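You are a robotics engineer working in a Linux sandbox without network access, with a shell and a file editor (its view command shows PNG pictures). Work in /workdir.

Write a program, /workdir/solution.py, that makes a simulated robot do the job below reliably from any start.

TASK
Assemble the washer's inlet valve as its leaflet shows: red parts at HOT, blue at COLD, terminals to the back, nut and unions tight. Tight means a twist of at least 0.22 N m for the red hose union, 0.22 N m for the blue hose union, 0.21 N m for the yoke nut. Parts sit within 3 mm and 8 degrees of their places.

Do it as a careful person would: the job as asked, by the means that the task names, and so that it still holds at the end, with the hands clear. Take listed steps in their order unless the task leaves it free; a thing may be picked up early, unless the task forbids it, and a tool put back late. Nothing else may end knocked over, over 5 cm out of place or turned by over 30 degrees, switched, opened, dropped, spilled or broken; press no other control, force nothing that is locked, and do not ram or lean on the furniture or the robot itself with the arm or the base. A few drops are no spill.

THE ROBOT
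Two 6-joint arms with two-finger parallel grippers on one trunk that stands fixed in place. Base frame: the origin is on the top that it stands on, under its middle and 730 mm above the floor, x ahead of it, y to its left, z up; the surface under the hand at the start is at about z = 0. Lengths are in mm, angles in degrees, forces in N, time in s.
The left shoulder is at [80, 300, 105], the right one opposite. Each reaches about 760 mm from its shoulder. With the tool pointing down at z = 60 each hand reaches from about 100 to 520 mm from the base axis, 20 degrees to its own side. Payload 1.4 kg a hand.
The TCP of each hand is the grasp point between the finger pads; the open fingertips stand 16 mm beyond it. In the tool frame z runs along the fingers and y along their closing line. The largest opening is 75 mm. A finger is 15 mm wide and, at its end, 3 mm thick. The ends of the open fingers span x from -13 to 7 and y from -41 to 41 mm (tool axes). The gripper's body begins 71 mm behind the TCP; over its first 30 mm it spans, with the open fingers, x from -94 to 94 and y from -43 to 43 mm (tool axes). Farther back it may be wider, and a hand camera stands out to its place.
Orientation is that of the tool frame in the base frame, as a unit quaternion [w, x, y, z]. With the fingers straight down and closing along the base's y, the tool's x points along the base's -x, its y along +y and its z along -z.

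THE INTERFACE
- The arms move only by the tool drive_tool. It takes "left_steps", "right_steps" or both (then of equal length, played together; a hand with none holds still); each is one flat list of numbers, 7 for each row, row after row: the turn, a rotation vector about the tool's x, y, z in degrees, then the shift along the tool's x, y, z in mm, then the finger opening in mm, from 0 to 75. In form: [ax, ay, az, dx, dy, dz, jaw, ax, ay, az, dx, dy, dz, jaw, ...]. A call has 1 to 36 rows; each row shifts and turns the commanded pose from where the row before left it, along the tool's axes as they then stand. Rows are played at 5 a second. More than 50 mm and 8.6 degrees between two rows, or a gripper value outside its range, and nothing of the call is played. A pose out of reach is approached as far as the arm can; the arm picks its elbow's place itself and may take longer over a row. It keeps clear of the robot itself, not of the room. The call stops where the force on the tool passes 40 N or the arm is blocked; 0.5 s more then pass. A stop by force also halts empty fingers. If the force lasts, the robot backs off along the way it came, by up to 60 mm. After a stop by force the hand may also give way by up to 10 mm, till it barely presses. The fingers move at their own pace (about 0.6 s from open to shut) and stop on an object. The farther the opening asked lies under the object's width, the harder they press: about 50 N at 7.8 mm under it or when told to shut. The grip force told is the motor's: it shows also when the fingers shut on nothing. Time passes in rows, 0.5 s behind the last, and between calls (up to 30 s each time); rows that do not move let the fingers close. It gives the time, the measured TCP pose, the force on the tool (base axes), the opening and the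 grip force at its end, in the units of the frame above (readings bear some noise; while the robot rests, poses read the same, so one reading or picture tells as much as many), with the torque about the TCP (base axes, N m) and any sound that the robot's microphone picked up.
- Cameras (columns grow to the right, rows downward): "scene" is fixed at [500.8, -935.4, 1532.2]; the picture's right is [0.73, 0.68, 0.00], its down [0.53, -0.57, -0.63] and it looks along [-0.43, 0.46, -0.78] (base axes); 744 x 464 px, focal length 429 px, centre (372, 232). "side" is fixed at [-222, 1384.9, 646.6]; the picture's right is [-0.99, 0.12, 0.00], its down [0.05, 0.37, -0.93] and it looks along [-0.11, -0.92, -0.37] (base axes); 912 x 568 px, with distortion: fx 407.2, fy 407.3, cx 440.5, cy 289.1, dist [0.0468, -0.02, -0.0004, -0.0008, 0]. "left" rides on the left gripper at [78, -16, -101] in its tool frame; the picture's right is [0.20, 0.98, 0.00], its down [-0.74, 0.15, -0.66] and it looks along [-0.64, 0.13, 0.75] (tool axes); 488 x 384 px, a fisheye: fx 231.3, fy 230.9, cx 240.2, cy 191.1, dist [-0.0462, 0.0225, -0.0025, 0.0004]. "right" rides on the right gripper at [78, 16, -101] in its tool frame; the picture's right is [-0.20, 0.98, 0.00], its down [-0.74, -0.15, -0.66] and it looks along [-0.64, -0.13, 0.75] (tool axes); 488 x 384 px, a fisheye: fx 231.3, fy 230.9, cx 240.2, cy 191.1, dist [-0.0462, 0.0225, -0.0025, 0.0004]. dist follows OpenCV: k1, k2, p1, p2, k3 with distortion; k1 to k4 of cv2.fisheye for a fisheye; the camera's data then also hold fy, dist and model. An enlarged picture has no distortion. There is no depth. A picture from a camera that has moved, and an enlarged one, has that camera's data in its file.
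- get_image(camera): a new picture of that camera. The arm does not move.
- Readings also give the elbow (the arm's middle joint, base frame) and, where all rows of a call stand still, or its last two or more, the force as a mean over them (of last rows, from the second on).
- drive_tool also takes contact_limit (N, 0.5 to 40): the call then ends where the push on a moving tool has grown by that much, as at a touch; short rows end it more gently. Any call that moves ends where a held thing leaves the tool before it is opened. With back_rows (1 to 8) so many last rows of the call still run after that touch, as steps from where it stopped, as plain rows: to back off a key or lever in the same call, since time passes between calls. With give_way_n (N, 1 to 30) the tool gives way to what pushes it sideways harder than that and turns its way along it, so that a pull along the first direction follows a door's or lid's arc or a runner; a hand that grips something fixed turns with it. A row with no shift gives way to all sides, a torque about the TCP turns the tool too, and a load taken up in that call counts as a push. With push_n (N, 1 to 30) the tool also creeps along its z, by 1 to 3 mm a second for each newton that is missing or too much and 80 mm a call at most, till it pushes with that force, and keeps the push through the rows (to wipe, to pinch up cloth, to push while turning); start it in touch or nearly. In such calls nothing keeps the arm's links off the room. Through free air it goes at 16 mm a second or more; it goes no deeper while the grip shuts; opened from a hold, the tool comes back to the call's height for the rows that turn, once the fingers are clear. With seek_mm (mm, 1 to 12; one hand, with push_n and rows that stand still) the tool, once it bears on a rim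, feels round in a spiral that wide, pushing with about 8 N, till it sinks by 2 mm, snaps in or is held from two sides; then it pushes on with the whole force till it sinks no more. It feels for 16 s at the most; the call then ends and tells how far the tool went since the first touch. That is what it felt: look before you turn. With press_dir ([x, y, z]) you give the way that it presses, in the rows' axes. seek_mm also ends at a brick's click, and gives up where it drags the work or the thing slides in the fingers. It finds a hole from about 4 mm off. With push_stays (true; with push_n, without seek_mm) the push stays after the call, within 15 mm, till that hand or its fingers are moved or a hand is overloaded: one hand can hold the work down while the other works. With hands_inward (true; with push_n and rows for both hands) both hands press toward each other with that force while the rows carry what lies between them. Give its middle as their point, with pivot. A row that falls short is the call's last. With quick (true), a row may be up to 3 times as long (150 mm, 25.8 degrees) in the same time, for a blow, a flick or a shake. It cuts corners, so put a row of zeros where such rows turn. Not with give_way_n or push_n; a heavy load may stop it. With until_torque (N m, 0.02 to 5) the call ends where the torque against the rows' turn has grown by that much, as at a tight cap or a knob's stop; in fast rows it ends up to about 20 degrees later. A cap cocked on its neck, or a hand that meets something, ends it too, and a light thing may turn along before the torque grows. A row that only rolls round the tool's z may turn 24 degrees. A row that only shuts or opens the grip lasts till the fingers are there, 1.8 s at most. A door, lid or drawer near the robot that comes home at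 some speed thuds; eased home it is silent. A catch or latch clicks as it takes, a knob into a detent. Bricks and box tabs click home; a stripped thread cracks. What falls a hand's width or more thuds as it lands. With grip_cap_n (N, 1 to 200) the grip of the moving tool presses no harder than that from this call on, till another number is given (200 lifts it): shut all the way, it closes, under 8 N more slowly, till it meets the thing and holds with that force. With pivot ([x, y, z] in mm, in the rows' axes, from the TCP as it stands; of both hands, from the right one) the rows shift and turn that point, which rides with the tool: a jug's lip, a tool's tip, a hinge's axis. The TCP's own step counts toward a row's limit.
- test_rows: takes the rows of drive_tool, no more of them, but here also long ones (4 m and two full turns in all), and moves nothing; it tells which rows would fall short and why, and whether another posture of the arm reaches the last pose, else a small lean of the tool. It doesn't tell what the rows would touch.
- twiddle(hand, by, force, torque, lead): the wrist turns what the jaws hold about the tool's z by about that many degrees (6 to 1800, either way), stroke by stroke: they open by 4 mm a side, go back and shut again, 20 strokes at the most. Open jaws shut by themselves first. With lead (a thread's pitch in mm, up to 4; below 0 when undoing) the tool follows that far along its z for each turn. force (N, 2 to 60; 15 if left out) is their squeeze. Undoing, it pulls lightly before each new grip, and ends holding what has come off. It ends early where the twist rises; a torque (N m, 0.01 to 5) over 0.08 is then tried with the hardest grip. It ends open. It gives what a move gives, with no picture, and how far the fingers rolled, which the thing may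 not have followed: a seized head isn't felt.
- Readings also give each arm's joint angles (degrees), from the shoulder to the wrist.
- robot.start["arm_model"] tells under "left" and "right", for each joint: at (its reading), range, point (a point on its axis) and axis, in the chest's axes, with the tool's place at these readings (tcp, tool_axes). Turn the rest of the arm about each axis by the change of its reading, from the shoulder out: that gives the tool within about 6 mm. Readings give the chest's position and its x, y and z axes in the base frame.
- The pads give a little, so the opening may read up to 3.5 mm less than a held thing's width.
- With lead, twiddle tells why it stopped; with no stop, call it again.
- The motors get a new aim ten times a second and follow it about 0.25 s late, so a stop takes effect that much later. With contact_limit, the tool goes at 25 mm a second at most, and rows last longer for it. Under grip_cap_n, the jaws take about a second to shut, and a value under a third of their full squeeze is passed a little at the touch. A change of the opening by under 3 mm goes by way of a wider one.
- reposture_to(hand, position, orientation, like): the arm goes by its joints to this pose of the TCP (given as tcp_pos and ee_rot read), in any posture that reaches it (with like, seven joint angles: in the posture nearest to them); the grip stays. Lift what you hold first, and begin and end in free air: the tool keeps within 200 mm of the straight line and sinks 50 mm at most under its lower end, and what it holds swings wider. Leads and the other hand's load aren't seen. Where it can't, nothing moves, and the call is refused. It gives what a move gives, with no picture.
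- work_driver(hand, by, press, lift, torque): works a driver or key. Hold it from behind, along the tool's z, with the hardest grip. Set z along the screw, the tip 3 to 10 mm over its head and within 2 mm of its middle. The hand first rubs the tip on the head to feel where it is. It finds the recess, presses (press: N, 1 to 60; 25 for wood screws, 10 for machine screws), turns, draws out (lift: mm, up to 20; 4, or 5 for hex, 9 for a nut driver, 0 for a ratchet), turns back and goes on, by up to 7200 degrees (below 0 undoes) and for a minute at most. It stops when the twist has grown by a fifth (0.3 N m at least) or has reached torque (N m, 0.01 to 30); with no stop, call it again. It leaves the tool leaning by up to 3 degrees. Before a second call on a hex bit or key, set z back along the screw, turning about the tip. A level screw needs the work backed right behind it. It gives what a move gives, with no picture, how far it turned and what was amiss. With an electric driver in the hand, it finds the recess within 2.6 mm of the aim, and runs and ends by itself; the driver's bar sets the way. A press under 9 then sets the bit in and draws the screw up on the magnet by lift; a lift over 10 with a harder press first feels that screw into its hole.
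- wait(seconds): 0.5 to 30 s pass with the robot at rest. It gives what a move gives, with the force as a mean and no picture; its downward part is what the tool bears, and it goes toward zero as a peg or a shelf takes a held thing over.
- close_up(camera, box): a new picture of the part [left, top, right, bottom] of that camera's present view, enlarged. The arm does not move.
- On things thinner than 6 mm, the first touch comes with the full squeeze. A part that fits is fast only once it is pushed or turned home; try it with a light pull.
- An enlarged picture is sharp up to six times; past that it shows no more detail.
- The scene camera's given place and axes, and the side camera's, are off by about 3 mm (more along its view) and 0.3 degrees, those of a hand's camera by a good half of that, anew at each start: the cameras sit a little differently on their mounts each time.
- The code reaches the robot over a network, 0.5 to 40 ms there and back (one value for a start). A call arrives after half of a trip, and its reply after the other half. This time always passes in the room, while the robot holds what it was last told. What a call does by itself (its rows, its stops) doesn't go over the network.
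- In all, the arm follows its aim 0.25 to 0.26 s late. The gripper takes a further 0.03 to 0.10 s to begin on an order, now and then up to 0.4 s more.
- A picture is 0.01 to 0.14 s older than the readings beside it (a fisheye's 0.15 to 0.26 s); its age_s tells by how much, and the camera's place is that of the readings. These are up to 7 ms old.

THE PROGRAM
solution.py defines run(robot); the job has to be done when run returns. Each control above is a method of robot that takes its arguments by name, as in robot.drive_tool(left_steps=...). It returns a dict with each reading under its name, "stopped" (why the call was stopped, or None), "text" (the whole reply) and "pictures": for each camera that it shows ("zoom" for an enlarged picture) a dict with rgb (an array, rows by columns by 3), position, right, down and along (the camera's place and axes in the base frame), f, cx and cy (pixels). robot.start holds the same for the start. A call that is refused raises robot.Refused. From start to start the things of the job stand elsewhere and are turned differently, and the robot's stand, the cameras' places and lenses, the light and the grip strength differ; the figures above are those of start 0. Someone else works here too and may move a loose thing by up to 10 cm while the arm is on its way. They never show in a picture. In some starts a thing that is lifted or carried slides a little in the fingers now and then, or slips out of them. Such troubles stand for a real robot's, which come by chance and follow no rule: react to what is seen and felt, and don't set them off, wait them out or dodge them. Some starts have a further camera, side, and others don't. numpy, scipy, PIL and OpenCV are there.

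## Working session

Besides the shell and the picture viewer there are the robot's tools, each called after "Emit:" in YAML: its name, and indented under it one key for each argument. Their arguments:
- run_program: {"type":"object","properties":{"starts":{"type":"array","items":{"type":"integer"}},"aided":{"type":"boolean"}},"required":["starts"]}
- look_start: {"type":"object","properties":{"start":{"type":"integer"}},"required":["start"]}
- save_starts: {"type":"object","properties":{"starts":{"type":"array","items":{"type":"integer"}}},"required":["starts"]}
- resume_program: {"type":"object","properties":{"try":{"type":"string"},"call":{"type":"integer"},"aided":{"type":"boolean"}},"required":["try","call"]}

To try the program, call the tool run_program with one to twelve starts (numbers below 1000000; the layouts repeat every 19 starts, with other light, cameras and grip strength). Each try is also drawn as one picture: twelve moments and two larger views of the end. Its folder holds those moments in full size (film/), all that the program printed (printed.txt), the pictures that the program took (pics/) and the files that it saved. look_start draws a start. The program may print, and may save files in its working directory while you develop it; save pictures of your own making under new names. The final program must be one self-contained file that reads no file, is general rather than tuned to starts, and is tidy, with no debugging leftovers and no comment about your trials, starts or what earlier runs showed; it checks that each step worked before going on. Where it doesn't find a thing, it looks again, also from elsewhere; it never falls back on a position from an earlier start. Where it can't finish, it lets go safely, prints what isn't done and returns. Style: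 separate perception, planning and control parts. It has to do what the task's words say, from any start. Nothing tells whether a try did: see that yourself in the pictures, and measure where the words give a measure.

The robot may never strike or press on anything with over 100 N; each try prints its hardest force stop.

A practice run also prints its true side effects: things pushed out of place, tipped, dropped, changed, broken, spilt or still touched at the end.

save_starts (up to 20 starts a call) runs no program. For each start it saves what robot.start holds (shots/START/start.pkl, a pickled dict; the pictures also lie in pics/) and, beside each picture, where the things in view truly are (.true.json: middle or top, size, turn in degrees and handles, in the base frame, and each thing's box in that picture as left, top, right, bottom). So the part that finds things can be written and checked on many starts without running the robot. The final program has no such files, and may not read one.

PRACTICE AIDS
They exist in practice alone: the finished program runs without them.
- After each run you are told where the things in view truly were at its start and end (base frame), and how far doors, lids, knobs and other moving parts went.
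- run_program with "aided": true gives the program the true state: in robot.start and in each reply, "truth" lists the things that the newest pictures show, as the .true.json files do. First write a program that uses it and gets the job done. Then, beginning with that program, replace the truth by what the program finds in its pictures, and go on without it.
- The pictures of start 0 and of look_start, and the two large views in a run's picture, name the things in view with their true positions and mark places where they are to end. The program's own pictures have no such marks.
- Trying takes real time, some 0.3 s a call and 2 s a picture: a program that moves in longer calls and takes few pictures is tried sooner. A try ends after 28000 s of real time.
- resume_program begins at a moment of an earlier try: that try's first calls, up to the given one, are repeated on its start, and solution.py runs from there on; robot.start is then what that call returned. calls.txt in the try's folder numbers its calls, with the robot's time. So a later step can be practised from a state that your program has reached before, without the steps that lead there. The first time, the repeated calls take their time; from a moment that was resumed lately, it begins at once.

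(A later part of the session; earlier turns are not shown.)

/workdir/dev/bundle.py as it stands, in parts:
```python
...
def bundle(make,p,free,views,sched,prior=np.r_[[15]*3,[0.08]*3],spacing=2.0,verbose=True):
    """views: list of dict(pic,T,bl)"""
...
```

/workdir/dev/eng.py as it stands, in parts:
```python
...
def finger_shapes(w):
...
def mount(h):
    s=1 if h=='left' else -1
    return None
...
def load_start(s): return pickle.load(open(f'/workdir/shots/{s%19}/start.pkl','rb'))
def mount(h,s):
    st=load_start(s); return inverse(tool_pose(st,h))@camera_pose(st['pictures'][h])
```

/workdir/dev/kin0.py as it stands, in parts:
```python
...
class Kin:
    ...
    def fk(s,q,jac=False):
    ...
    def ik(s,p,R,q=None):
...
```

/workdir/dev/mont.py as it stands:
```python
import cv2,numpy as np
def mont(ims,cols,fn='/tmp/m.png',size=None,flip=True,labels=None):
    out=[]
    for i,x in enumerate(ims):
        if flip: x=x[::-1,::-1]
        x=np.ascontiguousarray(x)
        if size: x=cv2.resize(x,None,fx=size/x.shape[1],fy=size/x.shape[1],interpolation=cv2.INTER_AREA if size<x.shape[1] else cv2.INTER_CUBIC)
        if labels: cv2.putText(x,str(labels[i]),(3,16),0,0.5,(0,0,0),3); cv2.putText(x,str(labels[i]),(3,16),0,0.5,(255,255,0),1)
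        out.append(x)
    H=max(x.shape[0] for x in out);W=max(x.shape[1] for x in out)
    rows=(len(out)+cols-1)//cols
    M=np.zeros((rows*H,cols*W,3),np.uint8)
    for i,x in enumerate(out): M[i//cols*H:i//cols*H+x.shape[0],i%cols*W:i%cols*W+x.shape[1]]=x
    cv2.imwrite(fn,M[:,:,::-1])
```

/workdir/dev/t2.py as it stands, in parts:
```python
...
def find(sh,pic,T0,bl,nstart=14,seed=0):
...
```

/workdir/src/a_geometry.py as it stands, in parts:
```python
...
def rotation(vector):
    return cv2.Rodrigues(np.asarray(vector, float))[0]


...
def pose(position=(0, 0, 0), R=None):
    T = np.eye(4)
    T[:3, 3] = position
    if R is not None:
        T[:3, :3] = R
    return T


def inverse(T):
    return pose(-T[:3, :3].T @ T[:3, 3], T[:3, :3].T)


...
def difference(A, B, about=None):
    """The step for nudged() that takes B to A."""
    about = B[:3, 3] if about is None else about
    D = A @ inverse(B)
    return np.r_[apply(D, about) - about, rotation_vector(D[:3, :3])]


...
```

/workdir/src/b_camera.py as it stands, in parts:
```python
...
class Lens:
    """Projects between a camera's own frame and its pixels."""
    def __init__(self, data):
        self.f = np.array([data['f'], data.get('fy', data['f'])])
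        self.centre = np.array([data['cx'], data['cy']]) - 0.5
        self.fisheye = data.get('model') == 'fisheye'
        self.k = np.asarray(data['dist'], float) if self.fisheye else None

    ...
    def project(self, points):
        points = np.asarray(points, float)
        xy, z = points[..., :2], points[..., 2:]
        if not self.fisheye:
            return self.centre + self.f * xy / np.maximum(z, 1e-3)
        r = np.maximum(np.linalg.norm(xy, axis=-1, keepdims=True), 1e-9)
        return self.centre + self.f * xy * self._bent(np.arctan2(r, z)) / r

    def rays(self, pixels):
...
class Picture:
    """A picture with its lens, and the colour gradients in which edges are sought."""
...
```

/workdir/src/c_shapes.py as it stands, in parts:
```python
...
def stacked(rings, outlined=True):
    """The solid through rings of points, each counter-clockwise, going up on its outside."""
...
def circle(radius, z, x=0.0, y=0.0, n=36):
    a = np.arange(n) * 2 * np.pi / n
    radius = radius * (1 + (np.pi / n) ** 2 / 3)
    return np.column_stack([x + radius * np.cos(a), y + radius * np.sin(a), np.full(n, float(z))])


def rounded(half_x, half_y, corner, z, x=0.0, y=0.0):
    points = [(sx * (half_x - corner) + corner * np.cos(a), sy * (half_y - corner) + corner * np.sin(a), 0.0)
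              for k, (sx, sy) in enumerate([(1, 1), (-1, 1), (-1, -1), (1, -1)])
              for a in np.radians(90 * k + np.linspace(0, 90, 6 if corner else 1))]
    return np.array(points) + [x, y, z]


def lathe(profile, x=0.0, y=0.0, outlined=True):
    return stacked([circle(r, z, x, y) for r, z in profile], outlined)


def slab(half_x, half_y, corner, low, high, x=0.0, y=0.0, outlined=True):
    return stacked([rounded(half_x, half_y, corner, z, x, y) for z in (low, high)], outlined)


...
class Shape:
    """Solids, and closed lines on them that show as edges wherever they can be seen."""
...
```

View /tmp/m.png

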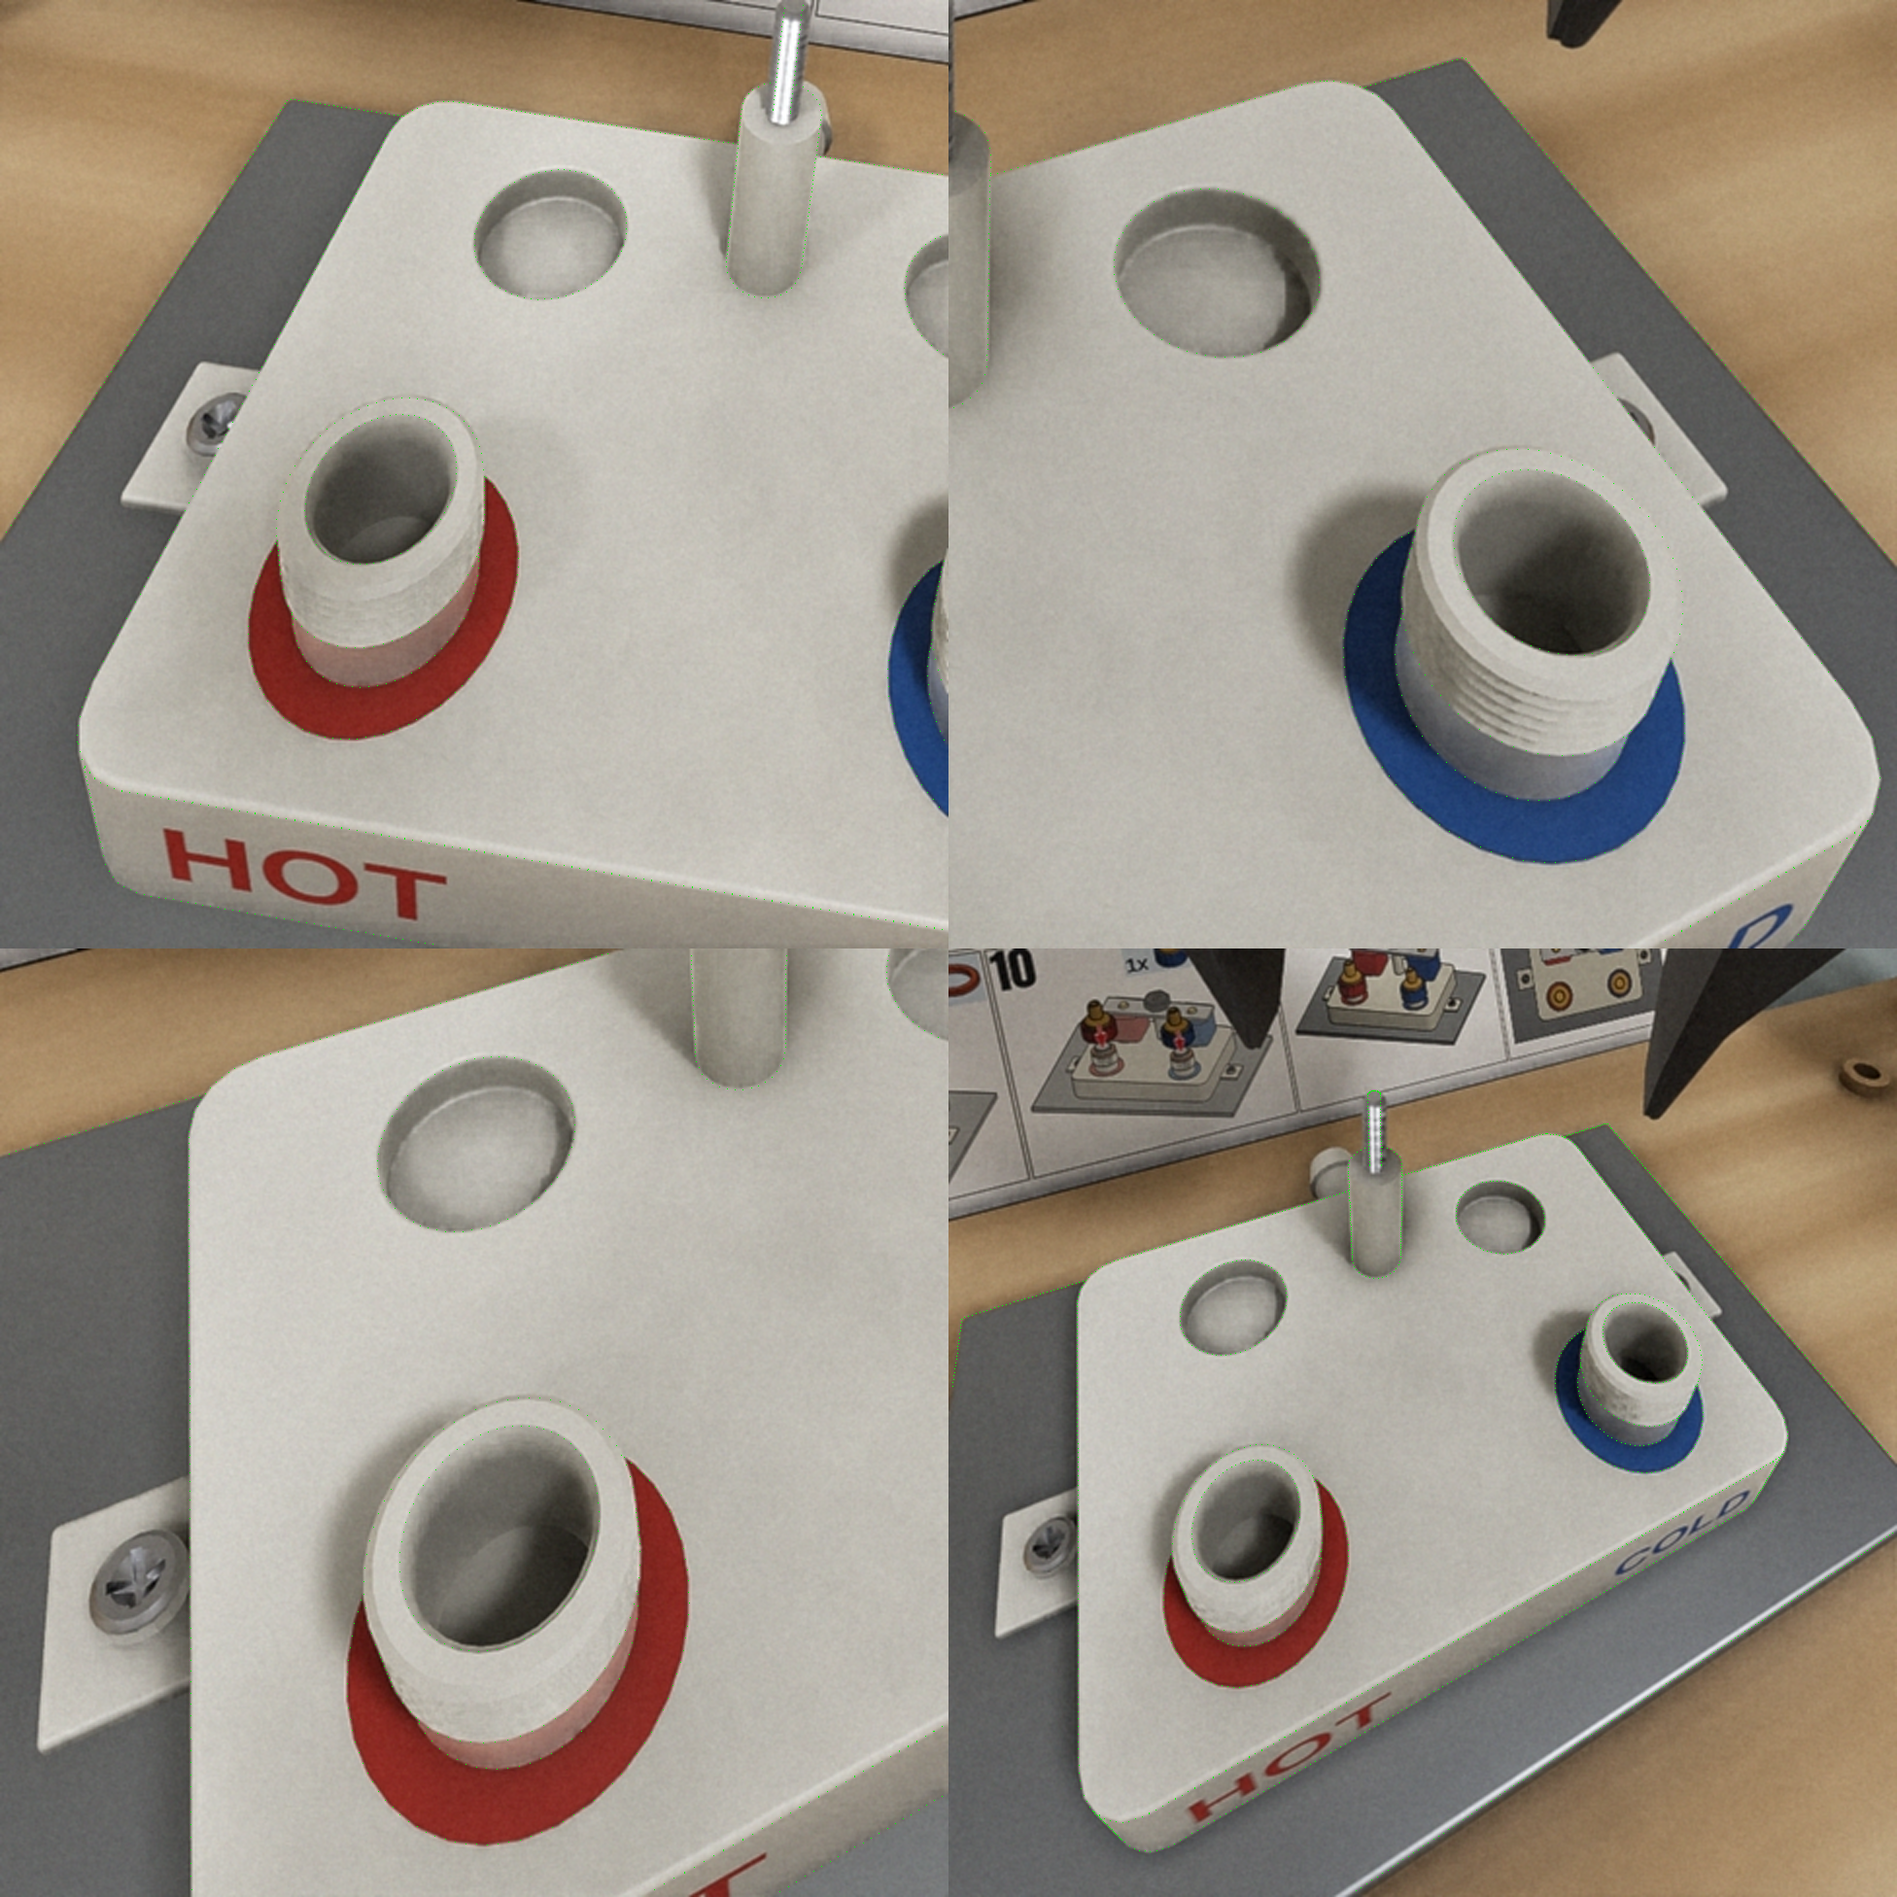

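```bash
cd /workdir/dev && export OMP_NUM_THREADS=1 OPENBLAS_NUM_THREADS=1 && cat > t5.py <<'EOF'
from bundle import *
from t2 import find
_,vs=pickle.load(open('/tmp/vfit2.pkl','rb'))
p=pickle.load(open('/tmp/vp.pkl','rb'))
p.update(stud=2.9,fil=0.2,plz2=-26,px=74,py=114,fl=-7,sz=61,pth=1.0)
def valve(p):
    body=stacked([rounded(p['hx'],p['hy'],p['cr'],p['plz'])]+[rounded(p['hx'],p['hy'],p['cr'],p['fil']-.2)])
    S=[body,slab(p['px'],p['py'],0,p['plz2']-p['pth'],p['plz2']),
       lathe([(p['pr'],0),(p['pr'],p['pz']),(p['stud'],p['pz']),(p['stud'],p['sz'])],p['sx'],0)]
    L=[]
    for s in(1,-1):
        S.append(lathe([(p['neck'],p['ringz']),(p['neck'],p['tz']),(p['ir'],p['tz']+1),(p['ir'],p['iz']-p['ch']),(p['ir']-p['ch'],p['iz'])],p['ix'],s*p['iy']))
        L+=[circle(p['sr'],0,p['sx'],s*p['sy']),circle(p['ring'],p['ringz'],p['ix'],s*p['iy']),circle(p['bore'],p['iz'],p['ix'],s*p['iy'])]
    return Shape(S,L)
if __name__=='__main__':
    views=[];sh=valve(p)
    for e,T in vs:
        pic=Picture(e['zooms'][0]);T=T.copy();T[:3,3]/=1.0125
        bl=[(finger_shapes(75),inverse(mount(e['h'],8)))]
        T,sc,_=find(sh,pic,T,bl,6)
        if sc>0.55: views.append(dict(pic=pic,T=T,bl=bl,e=e))
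    for e in pickle.load(open('../runs/005_start0/log.pkl','rb')):
        bl=[(finger_shapes(75),inverse(mount(e['h'],0)))]
        pic=Picture(e['zooms'][0]); T,sc,_=find(sh,pic,inverse(pic.read_pose)@pose([419,20,46]),bl,30)
        print(sc)
        if sc>0.55:
            for z in e['zooms']: views.append(dict(pic=Picture(z),T=T,bl=bl,e=e))
    print(len(views))
    free=[k for k in p if k not in('sx','sy','ix','iy','px0','px1','tabz','tabx','taby','stud','fl')]
    p=bundle(valve,p,free,views,[(4,)]*4+[(2,)]*6)
    pickle.dump(p,open('/tmp/vp2.pkl','wb'))
    sh=valve(p)
    # fisheye fits
    L=[e for e in pickle.load(open('../runs/007_start8/log.pkl','rb')) if e['tag']=='valve']
    out=[]
    for e in L:
        pic=Picture(e['pic']);Tc=pic.read_pose;bl=[(finger_shapes(75),inverse(mount(e['h'],8)))]
        T=inverse(Tc)@(pose([420,26,42],rotation(np.radians([2.6,1.2,-2]))) if e['h']=='left' else pose([415,20.5,46],rotation(np.radians([1.5,2.3,-0.3]))))
        T,sc,I=find(sh,pic,T,bl,12)
        s=''
        for v in views:
            if v['e']['pic']['position'].tolist()==e['pic']['position'].tolist():
                d=difference(v['T'],T); s=str(np.round(d[:3],2))+str(np.round(np.degrees(d[3:]),2))
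        print(e['h'],round(sc,2),s); out.append((e['h'],Tc,T,sc,I['H']))
    pickle.dump(out,open('/tmp/cal8.pkl','wb'))
EOF
time python3 t5.py
```

```text
0.8216877112404793
0.7112434272480084
0.7298408969062069
0.8593515548304244
34
(4,) score 0.779 rms 0.39 maxstep 0.81
(4,) score 0.803 rms 0.35 maxstep 0.29
(4,) score 0.807 rms 0.35 maxstep 0.07
(4,) score 0.808 rms 0.35 maxstep 0.02
(2,) score 0.759 rms 0.30 maxstep 0.17
(2,) score 0.761 rms 0.30 maxstep 0.09
(2,) score 0.762 rms 0.30 maxstep 0.05
(2,) score 0.762 rms 0.30 maxstep 0.02
(2,) score 0.762 rms 0.30 maxstep 0.00
(2,) score 0.762 rms 0.30 maxstep 0.00
{'hx': 56.0, 'hy': 77.91, 'cr': 9.88, 'sx': 30, 'sy': 40, 'sr': 13.73, 'ix': -30, 'iy': 45, 'ring': 17.99, 'iz': 22.65, 'bore': 9.65, 'ir': 13.19, 'pr': 6.84, 'pz': 37.59, 'stud': 2.9, 'sz': 60.65, 'px0': -73.19, 'px1': 73.46, 'py': 114.39, 'plz': -25.39, 'neck': 12.37, 'ringz': 0.85, 'tz': 10.4, 'px': 74.19, 'pth': -0.66, 'fil': 0.28, 'ch': 1.11, 'tabz': 3, 'tabx': 11, 'taby': 97, 'plz2': -27.5, 'fl': -7}
sd {'hx': 0.03, 'hy': 0.03, 'cr': 0.09, 'sr': 0.02, 'ring': 0.01, 'iz': 0.05, 'bore': 0.01, 'ir': 0.02, 'pr': 0.02, 'pz': 0.11, 'sz': 0.13, 'py': 0.05, 'plz': 0.08, 'neck': 0.02, 'ringz': 0.05, 'tz': 0.07, 'px': 0.04, 'pth': 0.15, 'fil': 0.05, 'ch': 0.05, 'plz2': 0.1}
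left 0.76 [0.48 0.17 1.14][-0.23  0.02  0.06]
left 0.8 
left 0.79 [0.28 0.2  0.19][-0.08 -0.    0.01]
left 0.82 
left 0.8 [0.42 0.23 0.61][-0.14 -0.12 -0.01]
left 0.75 
left 0.7 
left 0.79 
left 0.76 [0.2  0.16 0.25][-0.17 -0.11 -0.  ]
left 0.65 
left 0.75 [0.32 0.3  0.55][-0.08 -0.16 -0.05]
left 0.72 
left 0.77 [ 0.32  0.3  -0.75][0.01 0.05 0.06]
left 0.74 
left 0.71 [0.27 0.36 0.21][-0.26 -0.03  0.04]
left 0.79 
left 0.78 [0.33 0.23 0.41][-0.09 -0.16  0.02]
left 0.8 
left 0.81 [0.3  0.03 0.43][-0.13 -0.13  0.  ]
left 0.69 
left 0.79 [0.33 0.18 0.34][-0.1  -0.14 -0.03]
left 0.76 
left 0.74 [0.37 0.09 0.15][-0.42 -0.05  0.1 ]
left 0.77 
right 0.68 [0.21 0.09 0.29][-0.15  0.01 -0.02]
right 0.59 
right 0.64 [ 0.14  0.22 -0.16][-0.08  0.16 -0.01]
right 0.7 
right 0.59 [0.32 0.11 0.05][-0.56  0.22 -0.13]
right 0.63 
right 0.66 [-0.09  0.16  0.26][-0.25  0.06  0.02]
right 0.64 
right 0.61 [ 0.57 -0.15  1.25][-0.82 -0.26 -0.12]
right 0.64 
right 0.65 [ 0.05 -0.05  0.2 ][-0.18  0.05 -0.14]
right 0.69 
right 0.59 [0.24 0.23 0.34][-0.07 -0.   -0.04]
right 0.7 
right 0.64 [0.23 0.23 0.39][-0.15  0.03 -0.02]
right 0.67 
right 0.68 [-0.06  0.28 -0.23][-0.12  0.06 -0.1 ]
right 0.61 
right 0.61 [ 0.29 -0.05  0.45][-0.13 -0.19 -0.22]
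right 0.57 
right 0.62 
right 0.69 
right 0.6 [0.3  0.23 0.66][-0.46 -0.38 -0.03]
right 0.67 
real	0m28.086s
user	0m25.598s
sys	0m2.588s
```

```bash
cd /workdir/dev && export OMP_NUM_THREADS=1 OPENBLAS_NUM_THREADS=1 && sed -i "s/data\['cy'\]\]) - 0.5/data['cy']])/" ../src/b_camera.py && python3 t5.py | tail -48 | grep '\[' | head -12; cat > t6.py <<'EOF'
from eng import *
Rot=Rotation
exec(open('kin0.py').read())
from scipy.optimize import least_squares
np.set_printoptions(precision=2,suppress=True,linewidth=150)
D=pickle.load(open('/tmp/cal8.pkl','rb'))
st=load_start(8)
def grav(K,q):
    p,R,J,A,P=K.fk(q,True)
    # masses: upper arm, forearm, wrist, hand
    coms=[((P[1]+P[2])/2,1.2,1),((P[2]+P[3])/2,0.9,2),(P[3],0.4,3),(p+R@[-44,0,-110],1.0,5)]
    t=np.zeros(6)
    for c,m,last in coms:
        for j in range(last+1): t[j]+=A[j]@np.cross(c-P[j],[0,0,-9.81*m])/1000
    return t
for h in ('left','right'):
    K=Kin(st,h);M=mount(h,8);data=[];q=None
    for hh,Tc,T,sc,H in D:
        if hh!=h: continue
        Tt=Tc@inverse(M);q,ok=K.ik(Tt[:3,3],Tt[:3,:3],q);data.append((q,T,grav(K,q)))
    prev=[K.q0]+[d[0] for d in data[:-1]]
    for mode in ('off','off+mount','off+mount+grav','off+mount+grav+sign','off+mount+grav+back','off+mount+grav+gain'):
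        def res(x,show=False):
            V=pose([419+x[0],20+x[1],47+x[2]]);r=[]
            for (q,T,g),qp in zip(data,prev):
                dq=np.radians(x[3:9])
                if 'grav' in mode: dq=dq+np.radians(x[15:21])*g
                if 'sign' in mode: dq=dq+np.radians(x[21:27])*np.tanh(g/0.1)
                if 'back' in mode: dq=dq+np.radians(x[21:27])*np.sign(q-qp)
                if 'gain' in mode: dq=dq+np.radians(x[21:27])*(q-K.q0)
                p,R=K.fk(q+dq);C=pose(p,R)@M
                if 'mount' in mode: C=C@pose(x[9:12],rotation(np.radians(x[12:15])))
                Ct=V@inverse(T)
                d=difference(Ct,C,V[:3,3]);r.append(np.r_[d[:3],np.degrees(d[3:])])
            r=np.array(r)
            if show: return r
            return np.r_[(r/[.4,.4,.4,.2,.2,.1]).ravel(),x[:3]/[2,1,2],x[3:9]/3,x[9:12]/2,x[12:15]/.3,x[15:21]/1,x[21:27]/1]
        x=least_squares(res,np.zeros(27)).x;r=res(x,True)
        print(h,mode,'rms',r.std(0),'\n   V',x[:3],'off',x[3:9],'mount',x[9:15],'\n   grav',x[15:21],'ex',x[21:27])
    print(np.array([d[2] for d in data]).mean(0),np.array([d[2] for d in data]).std(0))
EOF
python3 t6.py
```

```text
left 0.75 [0.74 0.49 0.87][-0.28  0.15  0.07]
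left 0.79 [0.58 0.49 0.35][-0.12  0.07  0.02]
left 0.79 [0.71 0.57 0.45][-0.19 -0.04  0.01]
left 0.76 [0.49 0.42 0.48][-0.21 -0.04 -0.01]
left 0.75 [0.66 0.66 0.49][-0.13 -0.07 -0.04]
left 0.77 [ 0.53  0.51 -0.44][-0.02  0.08  0.09]
left 0.71 [0.6  0.65 0.44][-0.3   0.04  0.03]
left 0.77 [0.69 0.59 0.46][-0.16 -0.06  0.03]
left 0.81 [0.56 0.31 0.44][-0.16 -0.05  0.01]
left 0.78 [0.64 0.49 0.42][-0.15 -0.07 -0.02]
left 0.74 [0.6  0.31 0.19][-0.43  0.02  0.13]
right 0.67 [0.51 0.37 0.5 ][-0.18  0.1  -0.01]
left off rms [1.31 1.72 0.63 0.28 0.19 0.14] 
   V [11.3  -1.73 -3.56] off [-0.81 -0.35  1.36 -3.77 -0.78  1.56] mount [0. 0. 0. 0. 0. 0.] 
   grav [0. 0. 0. 0. 0. 0.] ex [0. 0. 0. 0. 0. 0.]
left off+mount rms [0.56 0.63 0.54 0.12 0.18 0.12] 
   V [ 9.95 -0.12  3.18] off [-0.76 -0.28  0.35 -2.57 -1.16  1.51] mount [ 1.01  1.73 -1.4  -0.51  0.27  0.15] 
   grav [0. 0. 0. 0. 0. 0.] ex [0. 0. 0. 0. 0. 0.]
left off+mount+grav rms [0.56 0.6  0.49 0.11 0.14 0.12] 
   V [8.66 0.58 1.69] off [-0.73 -1.29  0.86 -2.65 -1.15  1.54] mount [ 1.06  0.02  0.79 -0.47  0.26  0.14] 
   grav [ 0.    0.07 -0.01  0.51  1.21 -0.01] ex [0. 0. 0. 0. 0. 0.]
left off+mount+grav+sign rms [0.51 0.62 0.48 0.11 0.14 0.12] 
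   V [8.42 0.82 1.92] off [-0.71 -1.25  0.93 -1.42 -1.13  1.55] mount [ 1.12  0.05  0.77 -0.46  0.26  0.13] 
   grav [ 0.    0.07 -0.04  0.71  0.59 -0.01] ex [-0.   -0.14  0.1  -1.29  0.12 -0.05]
left off+mount+grav+back rms [0.43 0.42 0.47 0.13 0.12 0.09] 
   V [9.98 0.04 1.3 ] off [-0.78 -0.71  0.6  -2.66 -1.18  1.48] mount [ 1.12  0.14  0.42 -0.49  0.25  0.13] 
   grav [-0.    0.04 -0.03  0.45  1.24 -0.  ] ex [-0.09 -0.03 -0.04 -0.02 -0.05 -0.04]
left off+mount+grav+gain rms [0.51 0.61 0.5  0.11 0.14 0.12] 
   V [8.53 0.61 1.64] off [-0.71 -0.69  0.41 -2.65 -1.15  1.55] mount [ 1.04 -0.07  0.78 -0.47  0.26  0.13] 
   grav [ 0.   -0.02  0.09  0.18  0.81 -0.  ] ex [-0.02  0.29 -0.35 -0.46 -0.24 -0.04]
[0.   6.87 4.85 0.35 0.03 0.  ] [0.   1.13 0.16 0.13 0.11 0.  ]
right off rms [0.72 0.78 0.57 0.26 0.14 0.14] 
   V [ 3.24 -4.28  1.35] off [ 0.6  -0.31  0.78 -1.25  2.45 -0.45] mount [0. 0. 0. 0. 0. 0.] 
   grav [0. 0. 0. 0. 0. 0.] ex [0. 0. 0. 0. 0. 0.]
right off+mount rms [0.63 0.56 0.46 0.26 0.14 0.15] 
   V [ 1.04 -3.62  2.41] off [ 0.7  -0.49  0.9  -1.2   2.35 -0.3 ] mount [ 1.69  0.4  -0.71  0.03 -0.12 -0.21] 
   grav [0. 0. 0. 0. 0. 0.] ex [0. 0. 0. 0. 0. 0.]
right off+mount+grav rms [0.63 0.57 0.45 0.25 0.13 0.15] 
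   V [ 2.1  -3.03  2.71] off [ 0.68 -0.13 -0.99 -0.84  2.37 -0.32] mount [ 1.61 -0.2   0.12  0.02 -0.1  -0.19] 
   grav [-0.   -0.01  0.25  0.11  0.1  -0.03] ex [0. 0. 0. 0. 0. 0.]
right off+mount+grav+sign rms [0.62 0.56 0.46 0.25 0.13 0.15] 
   V [ 2.28 -2.8   2.68] off [ 0.69 -0.02 -1.01 -0.93  2.37 -0.31] mount [ 1.6  -0.15  0.12  0.03 -0.1  -0.19] 
   grav [ 0.   -0.01  0.26  0.09  0.94 -0.03] ex [-0.   -0.   -0.11  0.1  -0.15 -0.29]
right off+mount+grav+back rms [0.37 0.38 0.43 0.25 0.13 0.12] 
   V [ 3.68 -2.16  2.29] off [ 0.65  0.53 -2.14 -0.63  2.35 -0.36] mount [ 1.41 -0.53  0.47 -0.04 -0.08 -0.16] 
   grav [ 0.   -0.04  0.36  0.13  0.17 -0.03] ex [-0.12  0.    0.01  0.   -0.11 -0.05]
right off+mount+grav+gain rms [0.64 0.54 0.46 0.25 0.11 0.12] 
   V [ 3.55 -1.89  0.78] off [ 1.04 -0.28 -0.61 -1.27  2.37 -0.38] mount [ 1.65 -0.   -0.5  -0.02 -0.1  -0.2 ] 
   grav [-0.    0.06  0.17  0.15  0.32 -0.01] ex [-0.51 -0.84 -0.14  0.02 -0.03 -0.15]
[ 0.    7.61  4.81  0.38 -0.01  0.  ] [0.   0.77 0.18 0.11 0.12 0.  ]
```

```bash
cd /workdir/dev && export OMP_NUM_THREADS=1 OPENBLAS_NUM_THREADS=1 && cat > t7.py <<'EOF'
from eng import *
rows=[]
for run in ('006_start7','007_start8','005_start0'):
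  for e in pickle.load(open(f'../runs/{run}/log.pkl','rb')):
    for z in e['zooms']:
        F=Lens(e['pic']);Z=Lens(z)
        g=np.stack(np.meshgrid(np.arange(488.),np.arange(488.)),-1)
        uv=F.project(Z.rays(g)).astype(np.float32)
        a=cv2.remap(cv2.cvtColor(e['pic']['rgb'],cv2.COLOR_RGB2GRAY).astype(np.float32),uv[...,0],uv[...,1],cv2.INTER_LANCZOS4)
        s=Z.f[0]/231
        b=cv2.GaussianBlur(cv2.cvtColor(z['rgb'],cv2.COLOR_RGB2GRAY).astype(np.float32),(0,0),s*0.7)
        if uv.min()<5 or uv[...,1].max()>380 or np.hypot(uv[...,0]-240,uv[...,1]-191).max()>235: continue
        try: cc,W=cv2.findTransformECC(b,a,np.eye(2,3,dtype=np.float32),cv2.MOTION_TRANSLATION)
        except: continue
        J=np.stack([uv[244,245]-uv[244,244],uv[245,244]-uv[244,244]],1)
        d=J@W[:,2]; rows.append((1/s,*d,cc,e['h']=='left'))
R=np.array(rows);R=R[R[:,3]>0.98]
for lo,hi in((0,.17),(.17,.25),(.25,.4),(.4,.5),(.5,.8)):
  for l in (0,1):
    m=(R[:,0]>lo)&(R[:,0]<=hi)&(R[:,4]==l)
    if m.any(): print(l,m.sum(),np.round(np.median(R[m,:3],0),3),np.round(R[m,1:3].std(0),2))
L=pickle.load(open('../runs/006_start7/log.pkl','rb'))
ims=[]
for i,(x,y,s) in {1:(244,310,240),3:(244,320,200),6:(230,310,360),29:(220,310,260),32:(220,300,200),35:(200,240,400),16:(240,310,340),38:(200,330,220),27:(240,320,380)}.items():
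    im=L[i]['zooms'][0]['rgb'];ims.append(cv2.getRectSubPix(im,(s,s),(x,y)))
mont(ims,3,size=460)
EOF
python3 t7.py
```

```text
0 8 [ 0.219 -0.454 -0.309] [0.1  0.11]
1 8 [ 0.203 -0.575 -0.379] [0.11 0.1 ]
0 3 [ 0.264 -0.346 -0.243] [0.12 0.1 ]
1 9 [ 0.339 -0.512 -0.395] [0.16 0.1 ]
0 1 [ 0.49  -0.529 -0.367] [0. 0.]
1 8 [ 0.431 -0.522 -0.414] [0.04 0.04]
0 8 [ 0.548 -0.448 -0.324] [0.03 0.05]
1 9 [ 0.548 -0.431 -0.4  ] [0.04 0.04]
```

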